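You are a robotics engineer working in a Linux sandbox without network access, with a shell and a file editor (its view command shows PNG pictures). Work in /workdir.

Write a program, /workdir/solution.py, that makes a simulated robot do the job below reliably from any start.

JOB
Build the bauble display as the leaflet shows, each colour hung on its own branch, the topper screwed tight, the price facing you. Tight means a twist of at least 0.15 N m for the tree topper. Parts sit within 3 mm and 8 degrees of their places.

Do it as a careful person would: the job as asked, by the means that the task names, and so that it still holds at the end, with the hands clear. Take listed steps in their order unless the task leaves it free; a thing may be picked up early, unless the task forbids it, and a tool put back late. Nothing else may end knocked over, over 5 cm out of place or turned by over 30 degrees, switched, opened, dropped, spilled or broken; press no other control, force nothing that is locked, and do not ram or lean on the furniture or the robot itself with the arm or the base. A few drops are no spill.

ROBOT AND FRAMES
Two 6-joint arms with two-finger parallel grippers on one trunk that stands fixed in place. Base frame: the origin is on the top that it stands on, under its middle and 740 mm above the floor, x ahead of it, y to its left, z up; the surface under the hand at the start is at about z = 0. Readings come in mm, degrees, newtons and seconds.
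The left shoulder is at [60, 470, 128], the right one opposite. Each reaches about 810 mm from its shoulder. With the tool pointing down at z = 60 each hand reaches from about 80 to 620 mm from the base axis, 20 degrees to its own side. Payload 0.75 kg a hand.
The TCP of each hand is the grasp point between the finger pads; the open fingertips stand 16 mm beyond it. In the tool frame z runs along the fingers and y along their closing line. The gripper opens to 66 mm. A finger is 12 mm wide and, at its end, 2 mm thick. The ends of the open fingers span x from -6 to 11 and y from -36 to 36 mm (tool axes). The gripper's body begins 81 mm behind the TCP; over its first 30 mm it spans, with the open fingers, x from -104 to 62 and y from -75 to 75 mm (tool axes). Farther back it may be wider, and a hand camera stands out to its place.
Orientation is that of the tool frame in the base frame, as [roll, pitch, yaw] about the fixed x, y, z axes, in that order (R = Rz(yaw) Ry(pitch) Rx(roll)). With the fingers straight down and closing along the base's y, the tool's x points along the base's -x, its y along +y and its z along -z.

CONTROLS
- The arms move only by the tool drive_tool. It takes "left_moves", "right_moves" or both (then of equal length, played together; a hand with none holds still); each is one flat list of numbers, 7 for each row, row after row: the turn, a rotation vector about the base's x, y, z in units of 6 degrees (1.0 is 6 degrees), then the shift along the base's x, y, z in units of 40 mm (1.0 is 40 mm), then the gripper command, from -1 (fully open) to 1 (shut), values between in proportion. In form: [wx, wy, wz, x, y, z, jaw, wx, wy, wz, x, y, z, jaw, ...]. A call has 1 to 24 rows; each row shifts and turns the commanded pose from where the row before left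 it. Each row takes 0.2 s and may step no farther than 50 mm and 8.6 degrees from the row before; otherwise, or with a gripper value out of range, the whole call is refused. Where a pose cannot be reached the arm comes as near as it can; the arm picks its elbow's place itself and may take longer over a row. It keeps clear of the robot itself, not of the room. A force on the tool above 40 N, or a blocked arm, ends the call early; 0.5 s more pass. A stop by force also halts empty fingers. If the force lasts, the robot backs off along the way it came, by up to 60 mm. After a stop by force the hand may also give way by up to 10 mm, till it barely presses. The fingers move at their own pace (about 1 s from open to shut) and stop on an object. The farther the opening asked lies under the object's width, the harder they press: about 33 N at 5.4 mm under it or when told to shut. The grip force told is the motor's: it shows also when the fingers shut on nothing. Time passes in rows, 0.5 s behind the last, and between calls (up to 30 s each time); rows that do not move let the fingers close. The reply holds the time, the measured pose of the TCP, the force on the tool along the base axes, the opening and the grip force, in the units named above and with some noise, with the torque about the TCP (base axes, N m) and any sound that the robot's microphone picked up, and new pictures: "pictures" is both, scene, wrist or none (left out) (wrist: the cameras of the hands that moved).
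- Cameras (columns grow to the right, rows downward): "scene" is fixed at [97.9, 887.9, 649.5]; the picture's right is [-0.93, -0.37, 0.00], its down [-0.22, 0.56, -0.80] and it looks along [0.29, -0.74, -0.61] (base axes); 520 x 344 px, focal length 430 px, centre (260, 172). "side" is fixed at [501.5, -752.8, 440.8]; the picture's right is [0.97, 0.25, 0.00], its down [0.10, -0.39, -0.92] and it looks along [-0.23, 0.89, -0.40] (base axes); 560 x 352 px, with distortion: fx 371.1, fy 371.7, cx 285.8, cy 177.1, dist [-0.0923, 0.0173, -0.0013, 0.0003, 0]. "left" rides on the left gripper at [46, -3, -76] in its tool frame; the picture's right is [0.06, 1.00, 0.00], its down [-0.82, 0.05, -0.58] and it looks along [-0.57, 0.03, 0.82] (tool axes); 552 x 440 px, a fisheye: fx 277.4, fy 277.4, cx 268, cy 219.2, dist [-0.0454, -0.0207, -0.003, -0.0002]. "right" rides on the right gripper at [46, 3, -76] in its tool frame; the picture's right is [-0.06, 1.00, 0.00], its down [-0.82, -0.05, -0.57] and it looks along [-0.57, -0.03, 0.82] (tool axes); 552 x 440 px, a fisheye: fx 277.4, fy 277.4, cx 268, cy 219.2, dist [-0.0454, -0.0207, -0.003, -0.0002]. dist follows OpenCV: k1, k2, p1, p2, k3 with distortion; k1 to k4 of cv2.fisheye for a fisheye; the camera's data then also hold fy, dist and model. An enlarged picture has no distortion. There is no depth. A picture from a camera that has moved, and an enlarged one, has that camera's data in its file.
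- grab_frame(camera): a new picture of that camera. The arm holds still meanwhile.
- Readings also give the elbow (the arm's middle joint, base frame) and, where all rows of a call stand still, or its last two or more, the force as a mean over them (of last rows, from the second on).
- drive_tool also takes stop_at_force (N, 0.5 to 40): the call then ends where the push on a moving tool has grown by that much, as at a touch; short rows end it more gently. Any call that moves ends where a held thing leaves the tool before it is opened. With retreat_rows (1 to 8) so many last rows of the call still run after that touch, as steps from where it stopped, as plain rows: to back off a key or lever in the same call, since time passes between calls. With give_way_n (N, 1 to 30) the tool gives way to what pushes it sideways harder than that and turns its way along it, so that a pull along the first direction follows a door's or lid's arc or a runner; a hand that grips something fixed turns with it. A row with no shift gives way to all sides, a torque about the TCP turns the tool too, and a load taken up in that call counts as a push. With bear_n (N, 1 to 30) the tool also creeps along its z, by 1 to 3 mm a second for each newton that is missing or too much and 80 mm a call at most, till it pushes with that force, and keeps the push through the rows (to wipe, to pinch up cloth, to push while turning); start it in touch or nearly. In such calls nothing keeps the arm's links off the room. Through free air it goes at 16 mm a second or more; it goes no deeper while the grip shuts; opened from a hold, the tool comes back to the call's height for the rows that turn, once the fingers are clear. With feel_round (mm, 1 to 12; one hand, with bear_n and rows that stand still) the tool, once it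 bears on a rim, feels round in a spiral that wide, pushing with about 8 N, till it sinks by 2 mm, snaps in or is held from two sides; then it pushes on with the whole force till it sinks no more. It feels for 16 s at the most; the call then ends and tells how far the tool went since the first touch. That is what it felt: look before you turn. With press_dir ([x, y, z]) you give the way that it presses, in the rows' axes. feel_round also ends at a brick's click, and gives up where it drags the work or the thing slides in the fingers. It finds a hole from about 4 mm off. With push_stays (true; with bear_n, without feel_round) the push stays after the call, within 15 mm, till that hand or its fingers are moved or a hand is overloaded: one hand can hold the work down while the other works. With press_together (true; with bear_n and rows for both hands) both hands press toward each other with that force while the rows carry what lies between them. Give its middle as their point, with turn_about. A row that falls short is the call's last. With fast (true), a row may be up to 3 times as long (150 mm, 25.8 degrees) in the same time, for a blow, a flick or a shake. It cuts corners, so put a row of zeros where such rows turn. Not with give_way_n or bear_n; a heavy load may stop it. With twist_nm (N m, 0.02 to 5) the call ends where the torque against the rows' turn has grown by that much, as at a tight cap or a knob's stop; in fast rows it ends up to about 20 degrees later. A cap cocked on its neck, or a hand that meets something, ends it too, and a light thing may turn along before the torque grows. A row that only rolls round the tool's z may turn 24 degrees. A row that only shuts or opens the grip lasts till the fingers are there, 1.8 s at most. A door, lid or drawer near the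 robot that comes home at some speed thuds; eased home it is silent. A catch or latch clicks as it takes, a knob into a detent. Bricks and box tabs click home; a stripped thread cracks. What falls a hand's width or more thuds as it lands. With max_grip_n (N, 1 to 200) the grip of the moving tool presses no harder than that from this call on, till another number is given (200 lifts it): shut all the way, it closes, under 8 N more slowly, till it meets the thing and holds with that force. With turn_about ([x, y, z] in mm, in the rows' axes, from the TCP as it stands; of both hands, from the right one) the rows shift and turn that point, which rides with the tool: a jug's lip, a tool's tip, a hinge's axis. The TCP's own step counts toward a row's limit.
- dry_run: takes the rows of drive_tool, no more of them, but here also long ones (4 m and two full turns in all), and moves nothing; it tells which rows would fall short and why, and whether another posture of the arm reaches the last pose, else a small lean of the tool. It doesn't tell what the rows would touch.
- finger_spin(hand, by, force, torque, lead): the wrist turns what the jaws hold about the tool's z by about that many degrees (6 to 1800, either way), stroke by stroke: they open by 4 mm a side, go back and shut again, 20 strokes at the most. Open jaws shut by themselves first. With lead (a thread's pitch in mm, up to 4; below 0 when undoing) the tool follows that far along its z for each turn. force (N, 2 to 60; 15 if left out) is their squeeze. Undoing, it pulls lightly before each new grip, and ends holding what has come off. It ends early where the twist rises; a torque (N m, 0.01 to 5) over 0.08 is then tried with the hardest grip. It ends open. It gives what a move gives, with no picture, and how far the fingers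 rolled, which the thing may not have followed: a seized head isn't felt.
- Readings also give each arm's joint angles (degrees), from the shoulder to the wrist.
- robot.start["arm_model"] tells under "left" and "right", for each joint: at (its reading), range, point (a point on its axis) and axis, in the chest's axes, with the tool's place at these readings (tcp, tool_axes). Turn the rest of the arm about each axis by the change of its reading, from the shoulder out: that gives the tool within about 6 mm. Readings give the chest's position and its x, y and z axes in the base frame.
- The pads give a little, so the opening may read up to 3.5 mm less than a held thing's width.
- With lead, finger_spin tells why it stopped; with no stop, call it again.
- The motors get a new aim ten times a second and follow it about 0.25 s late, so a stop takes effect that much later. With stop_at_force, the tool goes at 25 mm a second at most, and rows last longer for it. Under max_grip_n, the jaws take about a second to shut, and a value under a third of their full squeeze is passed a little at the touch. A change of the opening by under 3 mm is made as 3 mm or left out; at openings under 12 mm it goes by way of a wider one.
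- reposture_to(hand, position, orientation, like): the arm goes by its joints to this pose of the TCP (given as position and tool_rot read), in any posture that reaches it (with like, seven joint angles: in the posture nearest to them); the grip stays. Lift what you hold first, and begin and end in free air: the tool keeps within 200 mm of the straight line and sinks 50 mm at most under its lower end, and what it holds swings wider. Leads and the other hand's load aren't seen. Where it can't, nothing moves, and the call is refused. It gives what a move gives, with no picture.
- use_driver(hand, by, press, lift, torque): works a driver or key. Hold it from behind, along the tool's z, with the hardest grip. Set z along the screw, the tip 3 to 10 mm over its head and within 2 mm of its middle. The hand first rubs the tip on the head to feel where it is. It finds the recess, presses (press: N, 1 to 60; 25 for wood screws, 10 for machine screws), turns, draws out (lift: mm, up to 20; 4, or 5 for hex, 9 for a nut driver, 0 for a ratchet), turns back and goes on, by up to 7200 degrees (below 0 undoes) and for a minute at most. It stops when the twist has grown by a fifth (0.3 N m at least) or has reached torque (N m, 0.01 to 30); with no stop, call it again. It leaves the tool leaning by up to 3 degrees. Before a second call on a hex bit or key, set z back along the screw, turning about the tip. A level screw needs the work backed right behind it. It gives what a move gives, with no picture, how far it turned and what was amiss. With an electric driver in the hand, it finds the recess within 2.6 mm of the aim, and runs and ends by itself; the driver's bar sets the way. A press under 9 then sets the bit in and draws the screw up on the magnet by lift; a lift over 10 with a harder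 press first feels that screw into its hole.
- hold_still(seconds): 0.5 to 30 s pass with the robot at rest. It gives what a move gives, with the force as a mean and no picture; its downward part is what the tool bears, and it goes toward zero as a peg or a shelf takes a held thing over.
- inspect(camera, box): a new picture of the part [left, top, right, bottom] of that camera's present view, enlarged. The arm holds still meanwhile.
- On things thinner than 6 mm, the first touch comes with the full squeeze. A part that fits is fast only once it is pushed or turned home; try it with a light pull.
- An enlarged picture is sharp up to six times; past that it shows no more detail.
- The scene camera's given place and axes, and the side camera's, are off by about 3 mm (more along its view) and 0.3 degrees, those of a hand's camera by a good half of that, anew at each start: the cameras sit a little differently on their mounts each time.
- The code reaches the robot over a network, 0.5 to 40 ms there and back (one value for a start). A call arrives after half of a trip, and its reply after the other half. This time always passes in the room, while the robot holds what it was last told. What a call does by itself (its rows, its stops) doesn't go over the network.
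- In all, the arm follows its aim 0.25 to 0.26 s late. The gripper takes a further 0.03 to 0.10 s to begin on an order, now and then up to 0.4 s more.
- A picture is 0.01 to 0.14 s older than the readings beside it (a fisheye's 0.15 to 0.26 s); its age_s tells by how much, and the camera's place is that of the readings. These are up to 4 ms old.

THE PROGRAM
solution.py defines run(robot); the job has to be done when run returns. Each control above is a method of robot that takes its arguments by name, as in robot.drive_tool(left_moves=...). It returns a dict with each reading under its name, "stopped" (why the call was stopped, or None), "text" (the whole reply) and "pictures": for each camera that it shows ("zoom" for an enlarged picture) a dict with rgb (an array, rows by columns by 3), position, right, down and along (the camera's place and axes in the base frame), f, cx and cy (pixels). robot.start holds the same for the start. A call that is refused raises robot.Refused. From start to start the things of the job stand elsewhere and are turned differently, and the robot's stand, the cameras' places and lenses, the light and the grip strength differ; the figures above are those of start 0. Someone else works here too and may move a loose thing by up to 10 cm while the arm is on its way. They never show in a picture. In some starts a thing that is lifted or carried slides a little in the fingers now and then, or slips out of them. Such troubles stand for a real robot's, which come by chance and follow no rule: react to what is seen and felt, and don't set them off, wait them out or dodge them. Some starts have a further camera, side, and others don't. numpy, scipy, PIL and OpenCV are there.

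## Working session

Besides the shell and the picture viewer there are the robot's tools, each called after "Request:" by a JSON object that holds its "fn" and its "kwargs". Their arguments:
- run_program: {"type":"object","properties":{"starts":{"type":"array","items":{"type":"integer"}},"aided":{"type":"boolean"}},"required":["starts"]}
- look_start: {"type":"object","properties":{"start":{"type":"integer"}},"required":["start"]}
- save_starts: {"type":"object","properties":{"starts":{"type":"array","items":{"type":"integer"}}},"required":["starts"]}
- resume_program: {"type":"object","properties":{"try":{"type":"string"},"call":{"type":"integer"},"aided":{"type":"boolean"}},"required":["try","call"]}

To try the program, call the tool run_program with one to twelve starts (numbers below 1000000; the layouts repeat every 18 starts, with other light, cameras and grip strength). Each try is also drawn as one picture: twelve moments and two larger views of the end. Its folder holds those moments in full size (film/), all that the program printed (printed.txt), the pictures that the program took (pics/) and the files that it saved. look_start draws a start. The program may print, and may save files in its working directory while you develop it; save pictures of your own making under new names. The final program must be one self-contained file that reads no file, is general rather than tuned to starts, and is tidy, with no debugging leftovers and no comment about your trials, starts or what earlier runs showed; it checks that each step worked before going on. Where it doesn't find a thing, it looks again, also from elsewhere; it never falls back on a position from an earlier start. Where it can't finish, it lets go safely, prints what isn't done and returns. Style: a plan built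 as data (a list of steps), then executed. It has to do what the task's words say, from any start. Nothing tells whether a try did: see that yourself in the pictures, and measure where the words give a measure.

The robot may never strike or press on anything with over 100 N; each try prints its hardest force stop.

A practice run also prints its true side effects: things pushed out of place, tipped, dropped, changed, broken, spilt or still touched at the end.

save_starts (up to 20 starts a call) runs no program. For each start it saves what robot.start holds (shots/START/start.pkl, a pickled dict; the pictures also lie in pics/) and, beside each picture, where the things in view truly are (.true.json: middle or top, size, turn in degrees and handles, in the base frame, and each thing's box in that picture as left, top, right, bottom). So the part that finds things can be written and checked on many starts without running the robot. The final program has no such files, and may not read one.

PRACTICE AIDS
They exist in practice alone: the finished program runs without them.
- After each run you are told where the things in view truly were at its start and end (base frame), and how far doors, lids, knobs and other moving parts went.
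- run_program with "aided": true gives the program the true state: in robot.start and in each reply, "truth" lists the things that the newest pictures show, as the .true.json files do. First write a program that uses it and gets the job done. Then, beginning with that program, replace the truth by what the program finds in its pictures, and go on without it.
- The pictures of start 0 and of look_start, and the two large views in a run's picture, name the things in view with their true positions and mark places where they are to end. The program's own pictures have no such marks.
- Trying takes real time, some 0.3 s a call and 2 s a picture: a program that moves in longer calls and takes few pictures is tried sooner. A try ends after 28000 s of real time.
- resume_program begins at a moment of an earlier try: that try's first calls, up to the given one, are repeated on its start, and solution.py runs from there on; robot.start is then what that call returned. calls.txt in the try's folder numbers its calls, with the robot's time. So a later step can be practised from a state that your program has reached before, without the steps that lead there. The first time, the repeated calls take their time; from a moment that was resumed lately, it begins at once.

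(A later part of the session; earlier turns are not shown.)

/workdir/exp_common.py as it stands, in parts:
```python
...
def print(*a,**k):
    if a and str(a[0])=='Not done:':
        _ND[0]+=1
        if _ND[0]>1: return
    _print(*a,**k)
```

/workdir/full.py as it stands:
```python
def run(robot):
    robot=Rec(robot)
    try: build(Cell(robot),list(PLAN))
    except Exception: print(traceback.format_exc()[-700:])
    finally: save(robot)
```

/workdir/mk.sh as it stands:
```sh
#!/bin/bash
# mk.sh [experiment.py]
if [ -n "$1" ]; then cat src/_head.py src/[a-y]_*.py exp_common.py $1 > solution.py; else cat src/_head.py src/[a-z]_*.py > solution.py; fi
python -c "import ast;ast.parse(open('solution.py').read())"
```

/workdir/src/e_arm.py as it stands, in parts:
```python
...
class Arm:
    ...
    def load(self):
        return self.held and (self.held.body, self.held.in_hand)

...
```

```bash
cd /workdir && cat src/h_post.py src/i_tag.py src/j_topper.py
```

```text
# ---------------------------------------------------------------- onto the post

def above_stud(thing, base, yaw, height, in_hand=None):
    """The tool's pose that has the held thing on the post's axis, its underside at a height over the stud."""
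    return base @ upright(0, 0, STUD_TOP + height + thing.kind.half, yaw) @ inverse(thing.in_hand if in_hand is None else in_hand)


def choose_yaw(cell, thing, seat, in_hand, extra=(0,)):
    """The turn about the post at which the left hand has most room from the stud down to the seat, or None."""
    arm, room, rated = cell.left, cell.room(cell.left, [thing]), []
    for symmetry in thing.kind.symmetries:
        yaw = heading((seat @ symmetry)[:, 0])
        heights = np.linspace(10, seat[2, 3] - thing.kind.half - STUD_TOP, 5)
        tools = [above_stud(thing, cell.base, yaw + more, height, in_hand) for height in heights for more in extra]
        gap = arm.spare(tools + [backed(tools[-1], 45)], room, arm.grip.opening)
        if gap > 0:
            rated.append((min(gap, 12) - max(strain(arm, tool) for tool in tools), yaw))
    return max(rated)[1] if rated else None


def sight(cell, tools, points):
    """Pictures of the held thing and of some points, from some poses of the left hand, with the thing's pose renewed."""
    arm, thing, pictures, seen = cell.left, cell.left.held, [], []
    for tool in tools:
        arm.move(tool(thing)) if pictures else arm.travel(tool(thing), cell.room(arm))
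        pictures.append(cell.close_up(arm, thing, arm.tool @ thing.in_hand, [points]))
        seen.append(cell.see_in_hand(arm, pictures[-1]))
        pictures[-1].cover.append((thing.body.shapes, inverse(arm.mount) @ thing.in_hand, 0.5))
    if not (arm.pinches() and any(seen)):
        raise BadGrip(arm)
    return pictures


def sight_post(cell, yaw):
    """The base's pose as the left hand finds it by the post's top, from either side of it."""
    tools = [lambda thing, aside=aside: above_stud(thing, cell.base, yaw, 10) @ pose((0, aside, 0)) for aside in (18, -18)]
    pictures = sight(cell, tools, carry(cell.base, [(0, 0, POST_TOP - 35)]))
    top, fitted = pose((0, 0, POST_TOP)), [(other.body.shapes, other.place) for other in cell.things if other.seat is not None]
    base, fit = best_fit(pictures, POST.shapes, cell.base, play(cell.base, cell.base @ top, [4, 4, 2, 0.4, 0.4, 0.5]), fitted, 60, 0.8)
    note("post", pictures, fit, base @ top, cell.base @ top)
    if np.mean(fit.support) < 0.45:
        raise Trouble("the post is not where it was")
    return base


def onto_stud(cell, name, seat, depth):
    """Fetches a part and lowers it some way over the stud. Tells the part, its turn, and the base's pose as it was found."""
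    arm, thing = cell.left, fetch(cell, name)
    yaw = choose_yaw(cell, thing, seat, thing.in_hand)
    if yaw is None:
        raise BadGrip(arm)
    thing.goal = upright(0, 0, seat[2, 3], yaw)
    for _ in range(4):
        base = sight_post(cell, yaw)
        mouth = carry(thing.in_hand, (0, 0, -thing.kind.half))
        for _ in range(2):
            arm.move(above_stud(thing, base, yaw, 8), 6)
            miss = arm.settle(above_stud(thing, base, yaw, 3), mouth)
            arm.move(above_stud(thing, base, yaw, -depth), 3, free=False, rest=1)
            at = carry(inverse(base) @ arm.tool, mouth) - [0, 0, STUD_TOP]
            note("stud", miss, at, cell.reply["left_contact_force"])
            if at[2] < -0.45 * depth:
                return thing, yaw, base
            arm.move(above_stud(thing, base, yaw, 14), 5, free=False)
    raise Trouble("the %s does not go onto the stud" % name)


def slide_on(cell, name, seat):
    """Puts a sleeve or a branch on the post and carries it down to its seat."""
    arm = cell.left
    thing, yaw, base = onto_stud(cell, name, seat, 10)

    def lag(height, turned):
        tool = above_stud(thing, base, yaw + turned, height)
        arm.move(tool, 4, free=False, rest=1)
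        note("down", height, turned, difference(arm.tool, tool), cell.reply["left_contact_force"], cell.reply["stopped"])
        return arm.tool[2, 3] - tool[2, 3]

    bottom = seat[2, 3] - thing.kind.half - STUD_TOP + 1
    for height in np.linspace(max(bottom, -25), bottom, 2 + int((-25 - bottom) / 40)):
        if not any(lag(height, turned) < allowed for turned, allowed in ((0, 4), (2, 4), (-2, 4), (0, 7), (4, 7), (-4, 7), (0, 12))):
            raise Trouble("the %s sticks on the post" % name)
    let_go(arm, base @ thing.goal)
    if not cell.see(arm, thing, 6) or abs(carry(inverse(base), thing.place[:3, 3])[2] - seat[2, 3]) > 4:
        raise Trouble("the %s is not on its seat" % name)
    cell.seat(thing)


def swing(arm, axis, start, end, stride, **options):
    """Takes a hand round an upright axis, with its grip, from one turn to another."""
    postures = [arm.q]
    for yaw in np.linspace(start, end, 2 + int(abs(end - start) / 8))[1:]:
        postures.append(arm.posture(axis @ upright(0, 0, 0, yaw) @ arm.grip.tool, postures[-1]))
        if postures[-1] is None:
            raise Trouble("the %s hand cannot reach round the post" % arm.side)
    arm.follow(postures[1:], stride, **options)


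def overstretched(cell):
    """Whether the left arm would be nearly straight, or too short, to bring a bauble round the far ends of the lower branches."""
    ends = (upright(155, 16, 75, -90), upright(16, 131, 125, 180))
    postures = [cell.left.posture(cell.base @ upright(0, 0, 0, drift) @ end @ Bauble.grips[0].tool) for end in ends for drift in (0, -5)]
    return any(q is None or q[2] < 38 for q in postures)


def turn_base(cell, branch, by):
    """Turns the base by a branch's hub. The pads give, so it may follow only part of the way."""
    arm = cell.left
    arm.grip = choose_grip(cell, arm, branch, branch.kind.deep_grips)
    if arm.grip is None:
        raise Trouble("there is no room to turn the base")
    arm.opening = arm.grip.opening
    arm.travel(backed(branch.place @ arm.grip.tool, 45), cell.room(arm))
    if not cell.see(arm, branch, 6):
        raise Trouble("the %s is not where it was" % branch.name)
    arm.settle(branch.place @ arm.grip.tool)
    arm.close()
    swing(arm, branch.place, 0, by, 4, free=False, rest=2)
    arm.drive([arm.trail.aim(arm.read)])
    note("turned", difference(arm.tool @ inverse(arm.grip.tool), branch.place), arm.width)
    arm.open_to(arm.grip.opening)
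    arm.move(backed(arm.tool, 50), 10)
    arm.trace = []
    cell.move_base(cell.base @ upright(0, 0, 0, 0.7 * by))
    cell.follow_base()


def square_up(cell, name, most):
    """Where the base stands too far askew for the arm's reach, turns it toward the robot, by so many degrees at most."""
    goal = heading(cell.base[:, 0]) - np.clip(wrap(heading(cell.base[:, 0]) + 88), -most, most)
    for _ in range(4):
        by = wrap(goal - heading(cell.base[:, 0]))
        if abs(by) > 4 and overstretched(cell):
            turn_base(cell, cell.fitted(name), by + 3 * np.sign(by))


# ---------------------------------------------------------------- the price tag

def beside_slot(base, seat, end):
    """The tag's poses from which the hand that holds it by one end sees the slot, on either side."""
    return [base @ shifted(seat, [14 * end, aside, TAB + 14]) for aside in (-15, 10)]


def sight_slot(cell, seat, end):
    """The base's pose as the left hand finds it by the slot."""
    tools = [lambda thing, place=place: place @ inverse(thing.in_hand) for place in beside_slot(cell.base, seat, end)]
    pictures = sight(cell, tools, carry(cell.base, rectangle(45, 20, BASE_TOP, centre=SLOT[:2])))
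    base, fit = best_fit(pictures, SLAB.shapes, cell.base, [4, 4, 2, 0.4, 0.4, 1], [(POST.shapes, cell.base)], 50, 0.8)
    note("post", pictures, fit, base @ seat, cell.base @ seat)
    if np.mean(fit.support) < 0.45:
        raise Trouble("the slot is not where it was")
    return base


def feel_into_slot(arm, seat, end, inward, across):
    """Works the held tag's tab into the slot, corner first: that corner finds the slot's side, then its end.

    Tells whether the tab went home.
    """
    corner = np.array([15.0 * end, -2, 0])

    def tool(along, across, height, dip, tip):
        return seat @ pose(corner + [-along * end, across, TAB + height], rot_x(tip) @ rot_y(dip * end)) @ pose(-corner) @ inverse(arm.held.in_hand)

    def press(*numbers):
        arm.move(tool(*numbers), 1.5, free=False)
        now = inverse(seat) @ arm.tool @ arm.held.in_hand
        note("  tab", np.array(numbers, float), (carry(now, corner) - corner - (0, 0, TAB)) * (-end, 1, 1), turn_vector(now[:3, :3]))
        return (carry(now, corner) - corner - (0, 0, TAB)) * (-end, 1, 1)

    arm.move(tool(inward, across, 12, 7, 7), 8)
    arm.settle(tool(inward, across, 3, 7, 7))
    _, y, z = press(inward, across, -2.5, 7, 7)
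    _, y, z = press(inward, -2.5, z - 1.5, 7, 7)
    _, y, z = press(inward, y, z - 4, 7, 3)
    x, y, z = press(-2.5, y, z - 0.5, 7, 1)
    x, y, z = press(x - 1, y, z - 3.5, 6, 0)
    x, y, z = press(x - 0.5, y, z - 3.5, 2, 0)
    return press(x, y, max(z - 4, -TAB - 3), 0, 0)[2] < 3 - TAB


def slot_in(cell, name, seat):
    """Stands the price tag in its slot."""
    arm = cell.left

    def onward(thing, grip):
        end = np.sign(grip.tool[0, 3])
        tools = [cell.base @ seat @ pose((0, 0, z), rot_x(tip) @ rot_y(tip * end)) @ grip.tool for z, tip in ((3, 0), (3, 7), (20, 7))]
        tools += [place @ grip.tool for place in beside_slot(cell.base, seat, end)]
        gap = arm.spare(tools + [backed(tools[0], 45)], cell.room(arm, [thing]), grip.opening)
        return min(gap, 12) / (1 + strain(arm, tools[0]) / 8)

    thing = fetch(cell, name, onward)
    end, thing.goal = np.sign(arm.grip.tool[0, 3]), seat
    for inward, across in ((4, 1.2), (4, 2.5), (6, 0)):
        base = sight_slot(cell, seat, end)
        if feel_into_slot(arm, base @ seat, end, inward, across):
            break
        arm.move(shifted(arm.tool, [0, 0, 18]), 4, free=False)
    else:
        raise Trouble("the price tag does not go into its slot")
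    let_go(arm, base @ seat)
    miss = cell.miss_of(thing, seat)
    note("tag", miss)
    if miss is None or abs(miss[2]) > 2.5 or np.linalg.norm(miss[3:]) > 5:
        raise Trouble("the price tag does not stand well in its slot")
    cell.seat(thing)


# ---------------------------------------------------------------- the topper

STROKE, NOTCH, TIGHT = 90, 15, 0.32


def topper_gap(cell, thing):
    """Finds the tree anew by its top branch, and tells how high the topper stands over that."""
    arm, branch = cell.left, cell.fitted("shortest branch")
    picture = cell.close_up(arm, thing, thing.place, [branch.body.cloud_at(branch.place)[:, :3]])
    hub = cell.match(picture, branch, branch.place, [5, 5, 2, 0.5, 0.5, 8], 15, range(-20, 21, 4))
    if hub is None:
        raise Trouble("the tree is not where it was")
    cell.move_base(hub @ inverse(branch.seat))
    found = cell.match(picture, thing, hub @ pose((0, 0, branch.kind.half + 2.5)), [0.7, 0.7, 4, 1, 1, 0.1], 6, least=0.38)
    if found is None:
        raise Trouble("the topper is not on the stud")
    gap = carry(inverse(hub), found[:3, 3])[2] - branch.kind.half
    thing.place = cell.base @ pose((0, 0, POST_TOP + gap))
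    return gap


def set_on_stud(cell, name, seat):
    """Stands the topper on the start of the stud's thread."""
    thing, _, base = onto_stud(cell, name, seat, 9)
    let_go(cell.left, base @ seat, 25)
    gap = topper_gap(cell, thing)
    note("gap", gap)
    if gap > 8:
        raise Trouble("the topper is not down on the stud")
    cell.seat(thing)


def notches(cell, thing, start, press):
    """Turns the left hand clockwise, a notch at a time, and tells the turn and the twist that is read after each."""
    for yaw in start - np.arange(NOTCH, STROKE + 1, NOTCH):
        swing(cell.left, shifted(thing.place, [0, 0, -press]), yaw + NOTCH, yaw, 8, free=not press, rest=1)
        yield yaw, cell.reply["left_ft_torque"][2]


def stroke(cell, thing, start, friction):
    """Grips the topper and turns it, bearing down to steady the base. Tells the turn at the end and the twist there."""
    arm, twists = cell.left, []
    arm.close()
    for (yaw, reading), idle in zip(notches(cell, thing, start, 4.0), friction):
        twists.append(reading - idle)
        if twists[-1] > TIGHT or sum(twist > TIGHT / 2 for twist in twists) > 2:
            break
    note("stroke", np.array(twists) * 10, difference(arm.tool, thing.place @ upright(0, 0, 0, yaw) @ arm.grip.tool), arm.width)
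    return yaw, twists[-1]


def tighten(cell, name, seat):
    """Screws the topper down, stroke by stroke, till it is tight. A stroke with open fingers tells the joints' own friction."""
    arm, thing = cell.left, cell.fitted(name)
    arm.grip = thing.kind.grips[0]
    arm.opening, thing.place = arm.grip.opening, cell.base @ pose(thing.seat[:3, 3])
    start = choose_yaw(cell, thing, seat, inverse(arm.grip.tool), (0, -STROKE / 2, -STROKE))
    if start is None:
        raise Trouble("the left hand cannot reach round the topper")
    arm.travel(backed(thing.place @ upright(0, 0, 0, start) @ arm.grip.tool, 30), cell.room(arm))
    topper_gap(cell, thing)
    arm.settle(thing.place @ upright(0, 0, 0, start) @ arm.grip.tool)
    friction = [reading for _, reading in notches(cell, thing, start, 0.0)]
    yaw, enough = start - STROKE, TIGHT
    for _ in range(45):
        swing(arm, thing.place, yaw, start, 20)
        yaw, twist = stroke(cell, thing, start, friction)
        if twist > TIGHT and thing.place[2, 3] > POST_TOP + 2.5:
            swing(arm, thing.place, yaw, start, 10, free=False)
            yaw = start
        arm.drive([arm.trail.aim(arm.read)])
        arm.open_to(arm.grip.opening)
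        before, gap = cell.base, topper_gap(cell, thing)
        turned = difference(cell.base, before)[5]
        note("gap", gap, difference(cell.base, before))
        start, yaw = start - turned, yaw - turned
        if twist > enough and gap < 1.8:
            break
        if turned < -5:
            enough = max(0.2, enough - 0.06)
    else:
        raise Trouble("the topper does not get tight")
    arm.move(backed(arm.tool, 60), 10)
    arm.trace, thing.seat = [], seat
    cell.follow_base()
```

```bash
cd /workdir && cat src/k_bauble.py src/y_plan.py src/z_run.py; cat dry.py off.py ed.py nt.sh ov2.py
```

```text
# ---------------------------------------------------------------- the baubles

# Places of the rod in the plane of the hook (toward its opening, up): clear of it, in its mouth, in it, and bearing it.
CLEAR, MOUTH, INSIDE, BORNE = (16, 37), (2, 42.5), (0, 48.3), (0, 54.4)
RELEASE, RETREAT = 9.0, 18.0


def by_rod(branch, x, facing, rod):
    """The pose of a bauble at x along a branch, its hook turned to some facing, that has the rod at some place in the hook's plane."""
    return branch.place @ upright(x, 0, 0, facing) @ pose((-rod[0] / abs(np.sin(np.radians(facing))), 0, -rod[1]))


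def rod_in_hook(branch, x, place):
    """Where the rod crosses the plane of a bauble's hook: how far from x along the branch, and where in that plane."""
    rod = inverse(place) @ branch.place
    along = -rod[1, 3] / rod[1, 0]
    return along - x, carry(rod, (along, 0, 0))[[0, 2]]


def hanging_way(branch, x, facing, in_hand):
    """The tool's poses that bring a bauble behind the rod from the branch's free end, and those that lead out again."""
    line = np.linspace(np.sign(x) * (branch.kind.end + 20), x, 5)
    return ([by_rod(branch, at, facing, CLEAR) @ inverse(in_hand) for at in line],
            [backed(by_rod(branch, at, facing, INSIDE) @ inverse(in_hand), RETREAT) for at in line[::-1]])


def choose_facing(cell, thing, branch, x, in_hand):
    """The best facing of the hook, after its rating, which is over 1 where the hand has room."""
    arm, rated = cell.left, []
    room, bare = cell.room(arm, [thing]), cell.room(arm, [thing, branch])
    for side, askew in product((90, -90), (0, 4, -4)):
        inward, outward = hanging_way(branch, x, side + askew, in_hand)
        gap = min(arm.spare(inward, room, 2, (thing.body, in_hand)), arm.spare([backed(outward[0], -RETREAT)] + outward, bare, RELEASE))
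        rated.append((1 + min(gap + 1, 5) * 2 / (1 + abs(askew) / 4 + strain(arm, inward[0]) / 8) if gap > -20 else -1, side + askew))
    return max(rated)


def sight_branch(cell, thing, branch, x, doubt):
    """Renews the poses of a branch and of the held bauble, and tells where the rod crosses the hook."""
    arm = cell.left
    picture = cell.close_up(arm, thing, arm.tool @ thing.in_hand, [carry(branch.place, [(x - 25, 0, 0), (x + 25, 0, 0)])])
    check_grip(cell, arm, picture)
    found = cell.match(picture, branch, branch.place, [doubt / 2, doubt / 2, 1.5, 0.3, 1, doubt / 4], doubt)
    if found is None:
        raise Trouble("the %s is not where it was" % branch.name)
    branch.place = found
    note("rod", *rod_in_hook(branch, x, arm.tool @ thing.in_hand))
    return rod_in_hook(branch, x, arm.tool @ thing.in_hand)


def sight_hung(cell, thing, branch, x, facing, doubt):
    """How far a bauble hangs from x along its branch, and how far it is turned from square to it; None where it isn't seen there."""
    picture = cell.close_up(cell.left, thing, by_rod(branch, x, facing, BORNE), [carry(branch.place, [(x - 25, 0, 0), (x + 25, 0, 0)])])
    found = cell.match(picture, branch, branch.place, [doubt / 2, doubt / 2, 1.5, 0.3, 1, doubt / 4], doubt)
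    if found is None:
        return None
    branch.place = found
    thing.place = by_rod(branch, x, facing, BORNE)
    found = cell.match(picture, thing, thing.place, play(thing.place, branch.place @ pose((x, 0, ROD)), [4, 0.6, 0.6, 6, 3, 8]), 7)
    if found is not None:
        note("hung", rod_in_hook(branch, x, found)[0], turn_vector(thing.place[:3, :3].T @ found[:3, :3]), facing)
        return rod_in_hook(branch, x, found)[0], wrap(heading((inverse(branch.place) @ found)[:, 0]) - 90, 180)


def centre_hook(cell, thing, branch, x, facing):
    """Sees that a bauble hangs square and midway between its beads; if not, shuts the very tips of the fingers on the top of its hook."""
    arm, facing = cell.left, 90 * np.sign(facing)
    for allowed in (2, 2, 2.4, 2.8):
        seen = sight_hung(cell, thing, branch, x, facing, 3) or sight_hung(cell, thing, branch, x, facing, 8)
        if seen is None:
            raise Trouble("the %s does not hang on the %s" % (thing.name, branch.name))
        astray, askew = seen
        if abs(astray) < allowed and abs(askew) < 3 * allowed:
            return
        note("CENTRE", astray, askew)
        tool = by_rod(branch, x, facing, BORNE) @ arm.grip.tool
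        arm.open_to(np.clip(2 * abs(astray) + 6, RELEASE, 16))
        arm.settle(backed(tool, 4))
        arm.close(8)
        arm.open_to(RELEASE)
        arm.move(backed(tool, RETREAT + 4), 10)
    raise Trouble("the %s does not hang midway between its beads" % thing.name)


def leave_branch(cell, thing, branch, x, facing, way_out):
    """Sees that a bauble hangs well, and draws the hand out past the branch's free end."""
    cell.left.trace = [way_out]
    centre_hook(cell, thing, branch, x, facing)
    cell.left.move(way_out)
    cell.left.trace = []


def hang(cell, name, where):
    """Hangs a bauble on a branch, midway between the beads at x."""
    arm, branch, x = cell.left, cell.fitted(where[0]), where[1]
    thing = fetch(cell, name, lambda thing, grip: choose_facing(cell, thing, branch, x, inverse(grip.tool))[0])
    rating, facing = choose_facing(cell, thing, branch, x, thing.in_hand)
    note("dry", thing.name[:2], round(rating), facing)
    if rating < 0:
        raise BadGrip(arm)
    thing.goal = inverse(cell.base) @ by_rod(branch, x, facing, BORNE)
    arm.travel(hanging_way(branch, x, facing, thing.in_hand)[0][0], cell.room(arm))
    sight_branch(cell, thing, branch, x, 8)
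    for tool in hanging_way(branch, x, facing, thing.in_hand)[0][1::3]:
        arm.move(tool)
    sight_branch(cell, thing, branch, x, 3)
    arm.settle(by_rod(branch, x, facing, MOUTH) @ inverse(thing.in_hand))
    for allowed in np.linspace(0.7, 1.7, 6):
        miss = arm.settle(by_rod(branch, x, facing, INSIDE) @ inverse(thing.in_hand))
        note("hook", miss @ branch.place[:3, :3])
        astray, rod = sight_branch(cell, thing, branch, x, 2)
        if abs(astray) < allowed and np.abs(rod - INSIDE).max() < 1.3 + allowed:
            break
    else:
        raise Trouble("the %s's hook does not get over the rod" % name)
    way_out = hanging_way(branch, x, facing, thing.in_hand)[1][-1]
    let_go(arm, by_rod(branch, x, facing, BORNE), RETREAT, RELEASE)
    leave_branch(cell, thing, branch, x, facing, way_out)
    cell.seat(thing)


def review(cell, name, where):
    """Goes and sees that a bauble still hangs in its place, and sets it right if not."""
    arm, branch, x = cell.left, cell.fitted(where[0]), where[1]
    hook = carry(branch.place, (x, 0, 0))
    thing = next((thing for thing in cell.things if thing.name == name and thing.seat is not None
                  and np.linalg.norm(carry(thing.place, ARC) - hook) < 25), None)
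    if thing is None:
        return hang(cell, name, where)
    facing = 90 * np.sign(heading((inverse(branch.place) @ thing.place)[:, 0]))
    for turned in (15, -15, 35, -35):
        if cell.go_and_see(arm, hook - (0, 0, 20), (170, 200, 240), [heading(-thing.place[:, 0]) + turned], (20, 10, 30), 20, 0.2):
            seen = sight_hung(cell, thing, branch, x, facing, 8)
            if seen:
                break
    else:
        thing.seat, thing.goal = None, thing.seat
        raise Trouble("the %s is not seen on the %s" % (name, branch.name))
    note("REVIEW", name, x, *seen)


# ---------------------------------------------------------------- the plan

Step = namedtuple("Step", "words action part where")

PLAN = [
    Step("stand the price tag in the base, facing the robot", slot_in, "price tag", upright(0, -48, 22)),
    Step("slide on the long sleeve", slide_on, "long sleeve", upright(0, 0, 67.5)),
    Step("slide on the longest branch", slide_on, "longest branch", upright(0, 0, 112)),
    Step("square the base to the robot, if need be", square_up, "longest branch", 26),
    Step("slide on the first short sleeve", slide_on, "short sleeve", upright(0, 0, 137)),
    Step("slide on the long branch, crosswise", slide_on, "long branch", upright(0, 0, 162, 90)),
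    Step("slide on the second short sleeve", slide_on, "short sleeve", upright(0, 0, 187)),
    Step("slide on the short branch", slide_on, "short branch", upright(0, 0, 212)),
    Step("slide on the third short sleeve", slide_on, "short sleeve", upright(0, 0, 237)),
    Step("slide on the shortest branch, crosswise", slide_on, "shortest branch", upright(0, 0, 262, 90)),
    Step("set the topper on the stud", set_on_stud, "topper", upright(0, 0, POST_TOP + 4.5)),
    Step("screw the topper tight", tighten, "topper", upright(0, 0, POST_TOP)),
] + [
    Step(words % (colour, branch, x), action, colour + " bauble", (branch, side * x))
    for words, action in [("hang a %s bauble on the %s, %d mm from the post", hang),
                          ("see that a %s bauble still hangs on the %s, %d mm from the post", review)]
    for colour, branch, x in [("red", "longest branch", 65), ("red", "longest branch", 122), ("gold", "long branch", 98),
                              ("blue", "short branch", 74), ("pink", "shortest branch", 50)]
    for side in (1, -1)
]


def withdraw(cell):
    """Gets the hands out of close quarters. Tells where each thing that has left a hand did so."""
    spots = {}
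    for arm in (cell.left, cell.right):
        if arm.held and arm.width < arm.pinch / 2:
            spots[arm.held] = arm.tool[:3, 3]
            arm.release(None)
        elif arm.grip and not arm.held:
            arm.open_to(max(arm.opening, arm.grip.opening))
        arm.retrace()
    return spots


def recover(cell, troubles):
    """Brings the hands, and what is known of the things, back in order. Tells whether a part has got to its seat after all."""
    spots, seated = withdraw(cell), False
    if cell.right.held:
        put_down(cell, cell.right)
    cell.park(cell.right)
    cell.follow_base()
    if cell.left.held and (isinstance(troubles[-1], BadGrip) or len(troubles) > 1):
        put_down(cell, cell.left)
    for thing in cell.things:
        if thing.in_hand is None and (thing.lost or thing.goal is not None):
            miss = None if thing.goal is None else cell.miss_of(thing, thing.goal)
            note("MISS", miss)
            if miss is not None and np.linalg.norm(miss[:2]) < 6 and abs(miss[2]) < 3 and np.linalg.norm(miss[3:5]) < 7:
                cell.seat(thing)
                seated = True
            else:
                cell.find_again(thing, cell.left, spots.get(thing, cell.base[:3, 3]))
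    return seated


def carry_out(cell, step):
    """Does a step; where it goes wrong, puts things in order and tries again."""
    troubles = []
    while len(troubles) < 6:
        try:
            if not (troubles and recover(cell, troubles)):
                step.action(cell, step.part, step.where)
            return
        except (Trouble, cell.robot.Refused) as error:
            troubles.append(error)
            print("%s: %s" % (step.words, error))
            note("TROUBLE", str(error))
    raise Trouble("it has gone wrong too often")


def stand_clear(cell):
    """Puts down what is still held, and parks the hands."""
    for chore in [withdraw] + [lambda cell, arm=arm: arm.held and put_down(cell, arm) for arm in (cell.right, cell.left)] + \
                 [lambda cell, arm=arm: cell.park(arm) for arm in (cell.right, cell.left)]:
        try:
            chore(cell)
        except (Trouble, cell.robot.Refused) as error:
            print("While standing clear:", error)


def build(cell, steps):
    try:
        if cell.base is None:
            cell.prepare()
            mark(cell, "ready")
        while steps:
            carry_out(cell, steps[0])
            steps.pop(0)
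            mark(cell, "s%d" % (len(PLAN) - len(steps)))
    except (Trouble, cell.robot.Refused) as error:
        print("Stopped:", error)
    stand_clear(cell)
    for step in steps:
        print("Not done:", step.words)


def run(robot):
    build(Cell(robot), list(PLAN))
# dry.py [layouts]: kinematic run of solution.py with perfect perception
import time,json,sys,pickle,traceback,os
from mock import Mock
LAY=pickle.load(open('layouts.pkl','rb'))
def go(k):
    G={}; exec(compile(open('solution.py').read(),'solution.py','exec'),G); np=G['np']; G['save']=lambda *x:0
    class F: support=[1,1]; counts=[99,99]; information=np.eye(6); x=0
    base,places=LAY[k]; m=Mock(k,G); C=G['Cell']; A=G['Arm']; out=[]; cells=[]
    C.base_in=lambda s,p,y:base if s.base is None else None; G['fit_body']=lambda p,sh,pl,*a,**o:(pl,F); A.calibrate_mount=lambda s:F; A.zoom=lambda s,*a,**k:type('P',(),dict(cover=[],camera=s.tool@s.mount,f=500))()
    C.calibrate=lambda *a:0
    if not os.environ.get('FULL'): C.survey=lambda *a:[]
    def rec(pics,things,**k):
        for t,p in zip(things,places):
            if t.place is None and t.in_hand is None: t.place=p
    G['recognise']=rec; G['note']=lambda *a:out.append(a) if a[0]=='dry' else 0; G['mark']=lambda *a:0
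    G['topper_gap']=lambda c,t:(setattr(t,'place',c.base@G['pose']((0,0,269))),0)[1]
    cl=A.close
    def close(s,*f):
        cl(s,*f); tip=G['carry'](s.tool,G['PAD']); ts=[t for t in s.cell.things if t.place is not None]
        m.span[s.side]=max(0,s.grip.span-1); s.drive([],1); s.pinch=s.width
    A.close=close
    G['print']=lambda *a,**k:out.append(a); G['traceback']=type('T',(),dict(format_exc=lambda:traceback.format_exc()[-int(os.environ.get('TB',70)):],print_exc=staticmethod(lambda file=None:out.append((traceback.format_exc()[-int(os.environ.get('TB',70)):],))))); t=time.time()
    try: G['run'](m)
    except Exception: out.append((traceback.format_exc()[-600:],))
    return f"{k} calls {m.calls} rows {m.rows} {time.time()-t:.0f}s "+' | '.join(' '.join(str(x) for x in a if str(x)!='dry') for a in out if not str(a[0]).startswith('lon('))
if __name__=='__main__':
    from multiprocessing import Pool
    for r in Pool(2).imap(go,list(map(int,sys.argv[1:])) or range(18)): print(r,flush=True)
# offline cell from a mark: c=cell(run,mark)
from dev import *
exec(compile(open('/workdir/solution.py').read().replace("NOTES=open('notes.txt','w')","NOTES=open(os.environ.get('NOTES','/dev/null'),'w')"),'solution.py','exec'))
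np.set_printoptions(precision=1,suppress=True,linewidth=200)
def cell(run,name):
    S,_=pickle.load(open(glob.glob('/workdir/runs/%s/states.pkl'%run)[0],'rb')); L=log(run); n=S[name]['n']-S[name].get('n0',0)
    while 'left_position' not in L[n][2]: n-=1
    class R: start=L[n][2]
    return restore(R,run,name)
TREE=[('price tag',upright(0,-48,22)),('long sleeve',upright(0,0,67.5)),('longest branch',upright(0,0,112)),('short sleeve',upright(0,0,137)),('long branch',upright(0,0,162,90)),('short sleeve',upright(0,0,187)),('short branch',upright(0,0,212)),('short sleeve',upright(0,0,237)),('shortest branch',upright(0,0,262,90)),('topper',upright(0,0,269))]
def staged(k,n):
    LAY=pickle.load(open('/workdir/layouts.pkl','rb'))
    class R: start=pickle.load(open(f'/workdir/shots/{k}/start.pkl','rb'))
    c=Cell(R); c.base=LAY[k][0]
    for t,p in zip(c.things,LAY[k][1]): t.place=p
    for a in (c.left,c.right): a.read=a.posture(PARKED[a.side])
    for name,seat in TREE[:n]:
        t=named(c,name)[0]; t.seat=seat; t.place=c.base@seat
    return c
def why(c,arm,tool,width,without=(),load=None):
    q=arm.posture(tool)
    if q is None: return 'unreachable'
    out={}
    for nm,cl in [(t.name+str(i),t.body.cloud_at(t.place)) for i,t in enumerate(c.things) if t.place is not None and t not in without]+[('post',POST.cloud_at(c.base)),('slab',SLAB.cloud_at(c.base)),('leaflet',LEAFLET.cloud),('trunk',TRUNK.cloud)]:
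        out[nm+'/f']=fingers(round(width)).gap(tool,cl); out[nm+'/p']=PALM.gap(tool,cl)-5
        out[nm+'/l']=min((l.distance(cl[:,:3])-cl[:,3]).min()-15 for l in limbs(arm.side,q))
        if load: out[nm+'/load']=load[0].gap(tool@load[1],cl)
    return [(k,round(v,1)) for k,v in sorted(out.items(),key=lambda kv:kv[1])[:2]]
def sub(f,a,b,n=1):
    s=open(f).read(); assert s.count(a)==n or (n==0 and s.count(a)),(f,a,s.count(a)); open(f,'w').write(s.replace(a,b))
def cut(f,a,b,new):
    s=open(f).read(); i=s.index(a); j=s.index(b,i) if b else len(s); open(f,'w').write(s[:i]+new+s[j:])
#!/bin/bash
for d in runs/$1*; do echo "== $d $(tail -1 $d/notes.txt | cut -c1-60)"; grep -E "TROUBLE|STOP|FOUND|MISS|TIGHT|CENTRE|turned" $d/notes.txt | cut -c1-140 | head -${2:-12}; done
# ov2.py RUN:idx,idx RUN:idx ...
from dev import *
import cv2
from sheet import sheet
ims=[]; names=[]
for a in sys.argv[1:]:
    run,idx=a.split(':'); P,X=pickle.load(open(f'/workdir/runs/{run}/pics.pkl','rb'))
    for i in map(int,idx.split(',')):
        im=np.clip(raw(P[i][0])['rgb']/P[i][1]*1.25,0,255).astype(np.uint8).copy()
        if not os.environ.get('RAW'):
          for k,uv,found in X['fits']:
            if k==i:
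                for (u,v),f in zip(uv,found): cv2.circle(im,(int(u*16),int(v*16)),14,(0,255,255) if f else (255,0,255),-1,cv2.LINE_AA,4)
        ims.append(im); names.append(run.split('start')[1]+':%d'%i)
n=len(ims); sheet(ims,'v/a.png',min(n,3 if n<=6 else 4),float(os.environ.get('S',0.75 if n<=6 else 0.6)),names)
```

```bash
cd /workdir && export OMP_NUM_THREADS=1 OPENBLAS_NUM_THREADS=1 && ./mk.sh full.py && cp -r src src_ctx9a && mkdir -p dryd && cp solution.py dryd/ && (cd dryd && for f in mock.py dry.py layouts.pkl shots dev.py; do ln -sf ../$f .; done; nohup python dry.py > out.txt 2>&1 &) ; cat mock.py; sleep 240; cat dryd/out.txt
```

```text
import pickle,numpy as np
class Mock:
    """kinematics only; pictures repeat the start's"""
    class Refused(Exception): pass
    def __init__(s,k,G):
        s.start=pickle.load(open(f'/workdir/shots/{k}/start.pkl','rb')); s.G=G; s.r=dict(s.start); s.aim={}; s.q={}; s.rows=0; s.calls=0; s.span=dict(left=0,right=0); s.mount={}
        for a in ('left','right'):
            q=G['read_joints'](a,s.start); s.q[a]=q; s.aim[a]=G['forward'](a,q-G['Trail'](a).terms(q)[0]); s.mount[a]=G['inverse'](G['forward'](a,q))@G['camera_pose'](s.start['pictures'][a])
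    def drive_tool(s,**k):
        G=s.G; r=dict(s.r); s.calls+=1
        for a in ('left','right'):
            if a+'_moves' not in k: continue
            M=np.array(k[a+'_moves']).reshape(-1,7); assert 1<=len(M)<=24; s.rows+=len(M)
            if 'bear_n' in k: M[0,5]-=11.5/40
            for m in M:
                assert np.linalg.norm(m[:3])*6<=8.6 and np.linalg.norm(m[3:6])*40<=50 and abs(m[6])<=1,m
                s.aim[a]=G['nudged'](s.aim[a],np.r_[m[3:6]*40,m[:3]*6]); c=G['joints_for'](a,s.aim[a],s.q[a]); assert c is not None,'out of reach'
                t=G['Trail'](a); t.push=np.ones(6); sg,F=t.terms(c); c=c+sg; s.q[a]=np.clip(s.q[a],c-F[:,1],c+F[:,1])
            q=s.q[a]; T,P,_=G['chain'](a,q); sg=-1 if a=='left' else 1
            r[a+'_position']=T[:3,3]; r[a+'_tool_rot']=G['Rotation'].from_matrix(T[:3,:3]).as_euler('xyz',degrees=True); r[a+'_elbow']=P[2]
            r[a+'_joint angles']=[q[0]*sg,q[1],0,q[2],q[3]*sg,q[4],q[5]*sg]; r[a+'_grip_width']=max((1-M[-1,6])*33,s.span[a] if M[-1,6]>.99 else 0)
        r['left_ft_torque']=[0,0,0.5*(r['left_grip_width']<34)]; r['text']=''; r['stopped']=None; s.r=r; return r
    def hold_still(s,seconds): return dict(s.r)
    def pic(s,c):
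        d=dict(s.start['pictures'][c])
        if c in s.q:
            C=s.G['forward'](c,s.q[c])@s.mount[c]; d.update(position=C[:3,3],right=C[:3,0],down=C[:3,1],along=C[:3,2])
        return d
    def grab_frame(s,camera): return {'pictures':{camera:s.pic(camera)}}
    def inspect(s,camera,box): return {'pictures':{'zoom':s.pic(camera)}}
0 calls 619 rows 2994 98s r longest branch [ 170. -200.] 80 | r long branch [ 260. -200.] 120 | r topper [350. -20.] -20 | re 6 90 | re 7 90 | re 9 90 | re 10 90 | go 10 -90 | go 10 -90 | bl 10 -90 | bl 10 -90 | pi 10 90 | pi 10 90
1 calls 630 rows 3022 82s r longest branch [ 170. -200.] 60 | r long branch [ 290. -200.] 120 | r short branch [ 320. -200.] 120 | r shortest branch [ 320. -200.] 120 | re 6 90 | re 7 90 | re 9 90 | re 10 90 | go 9 -90 | go 10 -90 | bl 10 90 | bl 10 90 | pi 10 -90 | pi 10 -90
2 calls 636 rows 3027 86s r longest branch [ 170. -170.] 80 | r long branch [ 320. -200.] 120 | r short branch [ 320. -200.] 120 | r shortest branch [ 230. -170.] 60 | re 7 90 | re 7 90 | re 10 90 | re 10 90 | go 10 -90 | go 10 -90 | bl 10 90 | bl 10 90 | pi 10 -90 | pi 10 -90
3 calls 617 rows 2960 121s r longest branch [ 170. -170.] 80 | r long branch [ 170. -170.] 80 | r shortest branch [ 320. -200.] -60 | re 2 -86 | re 7 90 | re 7 -90 | re 10 90 | go 10 -90 | go 10 -90 | bl 10 -90 | bl 10 -90 | pi 10 90 | pi 10 90
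```

```bash
cd /workdir && ls runs/036_start906; grep -h FOUND runs/03[0-6]*/notes.txt | head -20; grep -c "" runs/036_start906/calls.txt; python - <<'E'
import json,glob
f=sorted(glob.glob('shots/3/pics/*scene*.true.json'))[0]
T=json.load(open(f))
for t in (T if isinstance(T,list) else T.get('things',T)): print({k:v for k,v in t.items() if k!='box'})
E
```

```text
calls.txt
film
film.png
log.pkl
notes.txt
pics
pics.pkl
printed.txt
solution.py
states.pkl
248 FOUND long sleeve [209.1 172.1 37.5] 0.0
345 FOUND long sleeve [209.4 172.4 37.5] 0.0
442 FOUND long sleeve [208.9 172.5 37.4] 0.0
540 FOUND long sleeve [209.2 172.4 37.4] 0.0
638 FOUND long sleeve [209.3 172.1 37.5] 0.0
735 FOUND long sleeve [209.0 172.4 37.6] 0.1
837 FOUND long sleeve [209.1 172.6 37.5] 0.0
934 FOUND long sleeve [208.9 172.2 37.6] 0.0
1031 FOUND long sleeve [209.1 172.3 37.5] 0.0
1128 FOUND long sleeve [209.1 172.3 37.5] 0.1
1225 FOUND long sleeve [209.0 172.2 37.6] 0.0
1323 FOUND long sleeve [208.9 172.4 37.5] 0.0
1425 FOUND long sleeve [209.2 172.3 37.6] 0.0
1523 FOUND long sleeve [209.4 172.3 37.4] 0.0
1621 FOUND long sleeve [209.0 172.3 37.4] 0.0
1718 FOUND long sleeve [209.2 172.4 37.5] 0.0
1815 FOUND long sleeve [209.1 172.3 37.5] 0.0
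1912 FOUND long sleeve [209.1 172.0 37.6] 0.1
2013 FOUND long sleeve [209.0 172.3 37.5] 0.1
2111 FOUND long sleeve [209.1 172.4 37.5] 0.0
1075
{'name': 'marble base', 'centre': [390.0, 156.0, 141.0], 'size': [130.0, 130.0, 283.0], 'yaw': -105.0, 'tilt': 0, 'foot_top_z': [0.0, 283.0]}
{'name': 'long sleeve', 'centre': [487.0, 25.0, 38.0], 'size': [22.0, 22.0, 75.0], 'yaw': -75.0, 'tilt': 0, 'foot_top_z': [0.0, 75.0]}
{'name': 'longest branch', 'centre': [263.0, -239.0, 7.0], 'size': [282.0, 24.0, 14.0], 'yaw': 15.0, 'tilt': 0, 'foot_top_z': [0.0, 14.0]}
{'name': 'hooked bauble', 'centre': [290.0, 451.0, 47.0], 'size': [40.0, 40.0, 80.0], 'yaw': -91.0, 'tilt': 0, 'foot_top_z': [7.0, 87.0]}
{'name': 'hooked bauble', 'centre': [349.0, 390.0, 47.0], 'size': [40.0, 40.0, 80.0], 'yaw': -91.0, 'tilt': 0, 'foot_top_z': [7.0, 87.0]}
{'name': 'hooked bauble', 'centre': [348.0, 330.0, 47.0], 'size': [40.0, 40.0, 80.0], 'yaw': -91.0, 'tilt': 0, 'foot_top_z': [7.0, 87.0]}
{'name': 'hooked bauble', 'centre': [470.0, 447.0, 47.0], 'size': [40.0, 40.0, 80.0], 'yaw': -91.0, 'tilt': 0, 'foot_top_z': [7.0, 87.0]}
{'name': 'short sleeve', 'centre': [237.0, 267.0, 18.0], 'size': [22.0, 22.0, 36.0], 'yaw': -97.0, 'tilt': 0, 'foot_top_z': [0.0, 36.0]}
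{'name': 'long branch', 'centre': [362.0, -159.0, 7.0], 'size': [234.0, 24.0, 14.0], 'yaw': -1.0, 'tilt': 0, 'foot_top_z': [0.0, 14.0]}
{'name': 'hooked bauble', 'centre': [288.0, 331.0, 47.0], 'size': [40.0, 40.0, 80.0], 'yaw': -91.0, 'tilt': 0, 'foot_top_z': [7.0, 87.0]}
{'name': 'hooked bauble', 'centre': [410.0, 449.0, 47.0], 'size': [40.0, 40.0, 80.0], 'yaw': -91.0, 'tilt': 0, 'foot_top_z': [7.0, 87.0]}
{'name': 'short sleeve', 'centre': [206.0, 174.0, 18.0], 'size': [22.0, 22.0, 36.0], 'yaw': -73.0, 'tilt': 0, 'foot_top_z': [0.0, 36.0]}
{'name': 'short branch', 'centre': [315.0, -104.0, 7.0], 'size': [186.0, 24.0, 14.0], 'yaw': -3.0, 'tilt': 0, 'foot_top_z': [0.0, 14.0]}
{'name': 'hooked bauble', 'centre': [350.0, 450.0, 47.0], 'size': [40.0, 40.0, 80.0], 'yaw': -91.0, 'tilt': 0, 'foot_top_z': [7.0, 87.0]}
{'name': 'hooked bauble', 'centre': [408.0, 329.0, 47.0], 'size': [40.0, 40.0, 80.0], 'yaw': -91.0, 'tilt': 0, 'foot_top_z': [7.0, 87.0]}
{'name': 'short sleeve', 'centre': [275.0, 208.0, 18.0], 'size': [22.0, 22.0, 36.0], 'yaw': -81.0, 'tilt': 0, 'foot_top_z': [0.0, 36.0]}
```

View /workdir/start0/pics/000_scene.png

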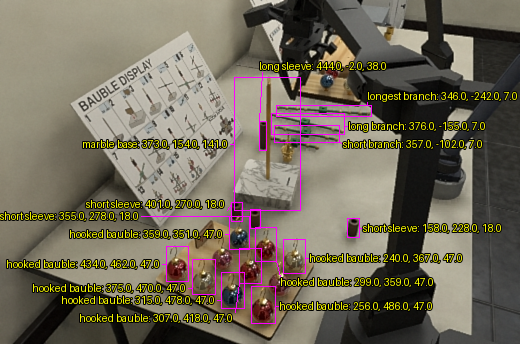

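```bash
cd /workdir && cat > t57.py <<'E'
import pickle,glob,numpy as np,sys
np.set_printoptions(precision=0,suppress=True,linewidth=200)
for d in sorted(glob.glob('runs/%s*'%sys.argv[1])):
    S,_=pickle.load(open(d+'/states.pkl','rb'))
    if 'ready' not in S: continue
    last=list(S)[-1]; a=S['ready']; b=S[last]
    m=[np.linalg.norm((h[0][:3,3]-t[0][:3,3])[:2]) if h[0] is not None else -1 for t,h in zip(a['things'],b['more'])]
    print(d[5:],last,np.array(m),'base',(b['base']-a['base'])[:2,3])
E
python t57.py 036; grep FOUND runs/036*/notes.txt | cut -c1-120; cat dryd/out.txt | cut -c1-330
```

```text
036_start1018 s32 [1. 1. 1. 1. 2. 2. 2. 2. 2. 1. 1. 1. 1. 1. 1. 3. 1. 1. 1. 3.] base [-0.  0.]
036_start103 s32 [82.  3.  6.  6.  1.  2.  2.  2.  2. 10. 10. 12. 10.  9.  8. 11.  9. 12.  8.  2.] base [6. 1.]
036_start1238 s19 [ 1.  0.  1.  1.  2.  1.  1.  2.  3. -1. -1.  2.  2.  2.  1.  2.  1.  1.  0.  1.] base [-2. -2.]
036_start1347 s15 [ 3.  4. 99.  3.  7.  2.  3.  2.  2. -1. -1.  1. -1.  2.  1. -1. -1. -1. -1.  1.] base [ 0. -0.]
036_start218 s32 [ 5.  3.  5. 10. 11.  2.  2.  2.  1.  2.  2.  2.  2.  2.  2.  2.  2.  2.  5.  2.] base [-13. -12.]
036_start327 s32 [1. 3. 4. 3. 2. 3. 3. 3. 2. 0. 0. 0. 1. 0. 1. 1. 1. 0. 0. 2.] base [-11. -13.]
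036_start551 s32 [2. 3. 6. 2. 2. 2. 2. 3. 3. 1. 0. 1. 2. 0. 1. 1. 1. 1. 1. 1.] base [1. 0.]
036_start674 s15 [99.  1.  1.  0.  0.  2.  1.  1.  1. -1. -1. -1.  1.  1.  1. -1. -1. -1. -1.  1.] base [-0. -1.]
036_start720 s32 [2. 3. 4. 1. 5. 2. 2. 2. 1. 1. 1. 2. 1. 0. 1. 2. 1. 1. 1. 1.] base [0. 1.]
036_start833 s32 [1. 1. 0. 1. 1. 1. 2. 2. 2. 1. 1. 1. 1. 1. 1. 1. 1. 1. 1. 1.] base [3. 1.]
036_start906 s16 [ 1.  1.  1.  1.  1. 58.  3.  3.  2. -1. -1.  0.  0.  0.  0. -1. -1. -1. -1.  1.] base [-1. -0.]
runs/036_start103/notes.txt:111 FOUND price tag [502.4 356.8 4.7] 0.0
runs/036_start103/notes.txt:350 FOUND longest branch [220.7 -207.5 6.9] 0.0
runs/036_start103/notes.txt:1136 FOUND gold bauble [316.4 343.5 27.0] 0.0
runs/036_start103/notes.txt:1262 FOUND blue bauble [436.5 337.8 26.9] 0.0
runs/036_start103/notes.txt:1345 FOUND pink bauble [439.5 397.6 26.9] 0.0
runs/036_start1238/notes.txt:1203 FOUND blue bauble [321.9 478.3 20.0] 109.0
runs/036_start1347/notes.txt:373 FOUND short branch [373.4 -169.7 6.9] 0.0
runs/036_start218/notes.txt:234 FOUND longest branch [156.8 -166.9 7.4] 0.0
runs/036_start674/notes.txt:155 FOUND longest branch [494.3 -285.0 6.9] 0.0
runs/036_start674/notes.txt:987 FOUND red bauble [411.3 270.9 19.9] 109.0
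runs/036_start906/notes.txt:432 FOUND short sleeve [254.9 207.8 17.7] 0.0
0 calls 619 rows 2994 98s r longest branch [ 170. -200.] 80 | r long branch [ 260. -200.] 120 | r topper [350. -20.] -20 | re 6 90 | re 7 90 | re 9 90 | re 10 90 | go 10 -90 | go 10 -90 | bl 10 -90 | bl 10 -90 | pi 10 90 | pi 10 90
1 calls 630 rows 3022 82s r longest branch [ 170. -200.] 60 | r long branch [ 290. -200.] 120 | r short branch [ 320. -200.] 120 | r shortest branch [ 320. -200.] 120 | re 6 90 | re 7 90 | re 9 90 | re 10 90 | go 9 -90 | go 10 -90 | bl 10 90 | bl 10 90 | pi 10 -90 | pi 10 -90
2 calls 636 rows 3027 86s r longest branch [ 170. -170.] 80 | r long branch [ 320. -200.] 120 | r short branch [ 320. -200.] 120 | r shortest branch [ 230. -170.] 60 | re 7 90 | re 7 90 | re 10 90 | re 10 90 | go 10 -90 | go 10 -90 | bl 10 90 | bl 10 90 | pi 10 -90 | pi 10 -90
3 calls 617 rows 2960 121s r longest branch [ 170. -170.] 80 | r long branch [ 170. -170.] 80 | r shortest branch [ 320. -200.] -60 | re 2 -86 | re 7 90 | re 7 -90 | re 10 90 | go 10 -90 | go 10 -90 | bl 10 -90 | bl 10 -90 | pi 10 90 | pi 10 90
4 calls 598 rows 2885 90s r longest branch [ 170. -200.] 80 | r long branch [ 290. -200.] 120 | re 6 90 | re 7 90 | re 9 90 | re 10 90 | go 10 -90 | go 10 -90 | bl 10 -90 | bl 10 -90 | pi 9 90 | pi 10 90
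5 calls 631 rows 3081 103s r longest branch [ 170. -110.] -100 | r long branch [ 290. -200.] 120 | r short branch [ 320. -200.] 120 | r shortest branch [ 320. -200.] 120 | re 6 -90 | re 6 -90 | re 10 -90 | re 9 -90 | go 10 -90 | go 10 -90 | bl 10 90 | bl 10 90 | pi 10 -90 | pi 10 -90
```

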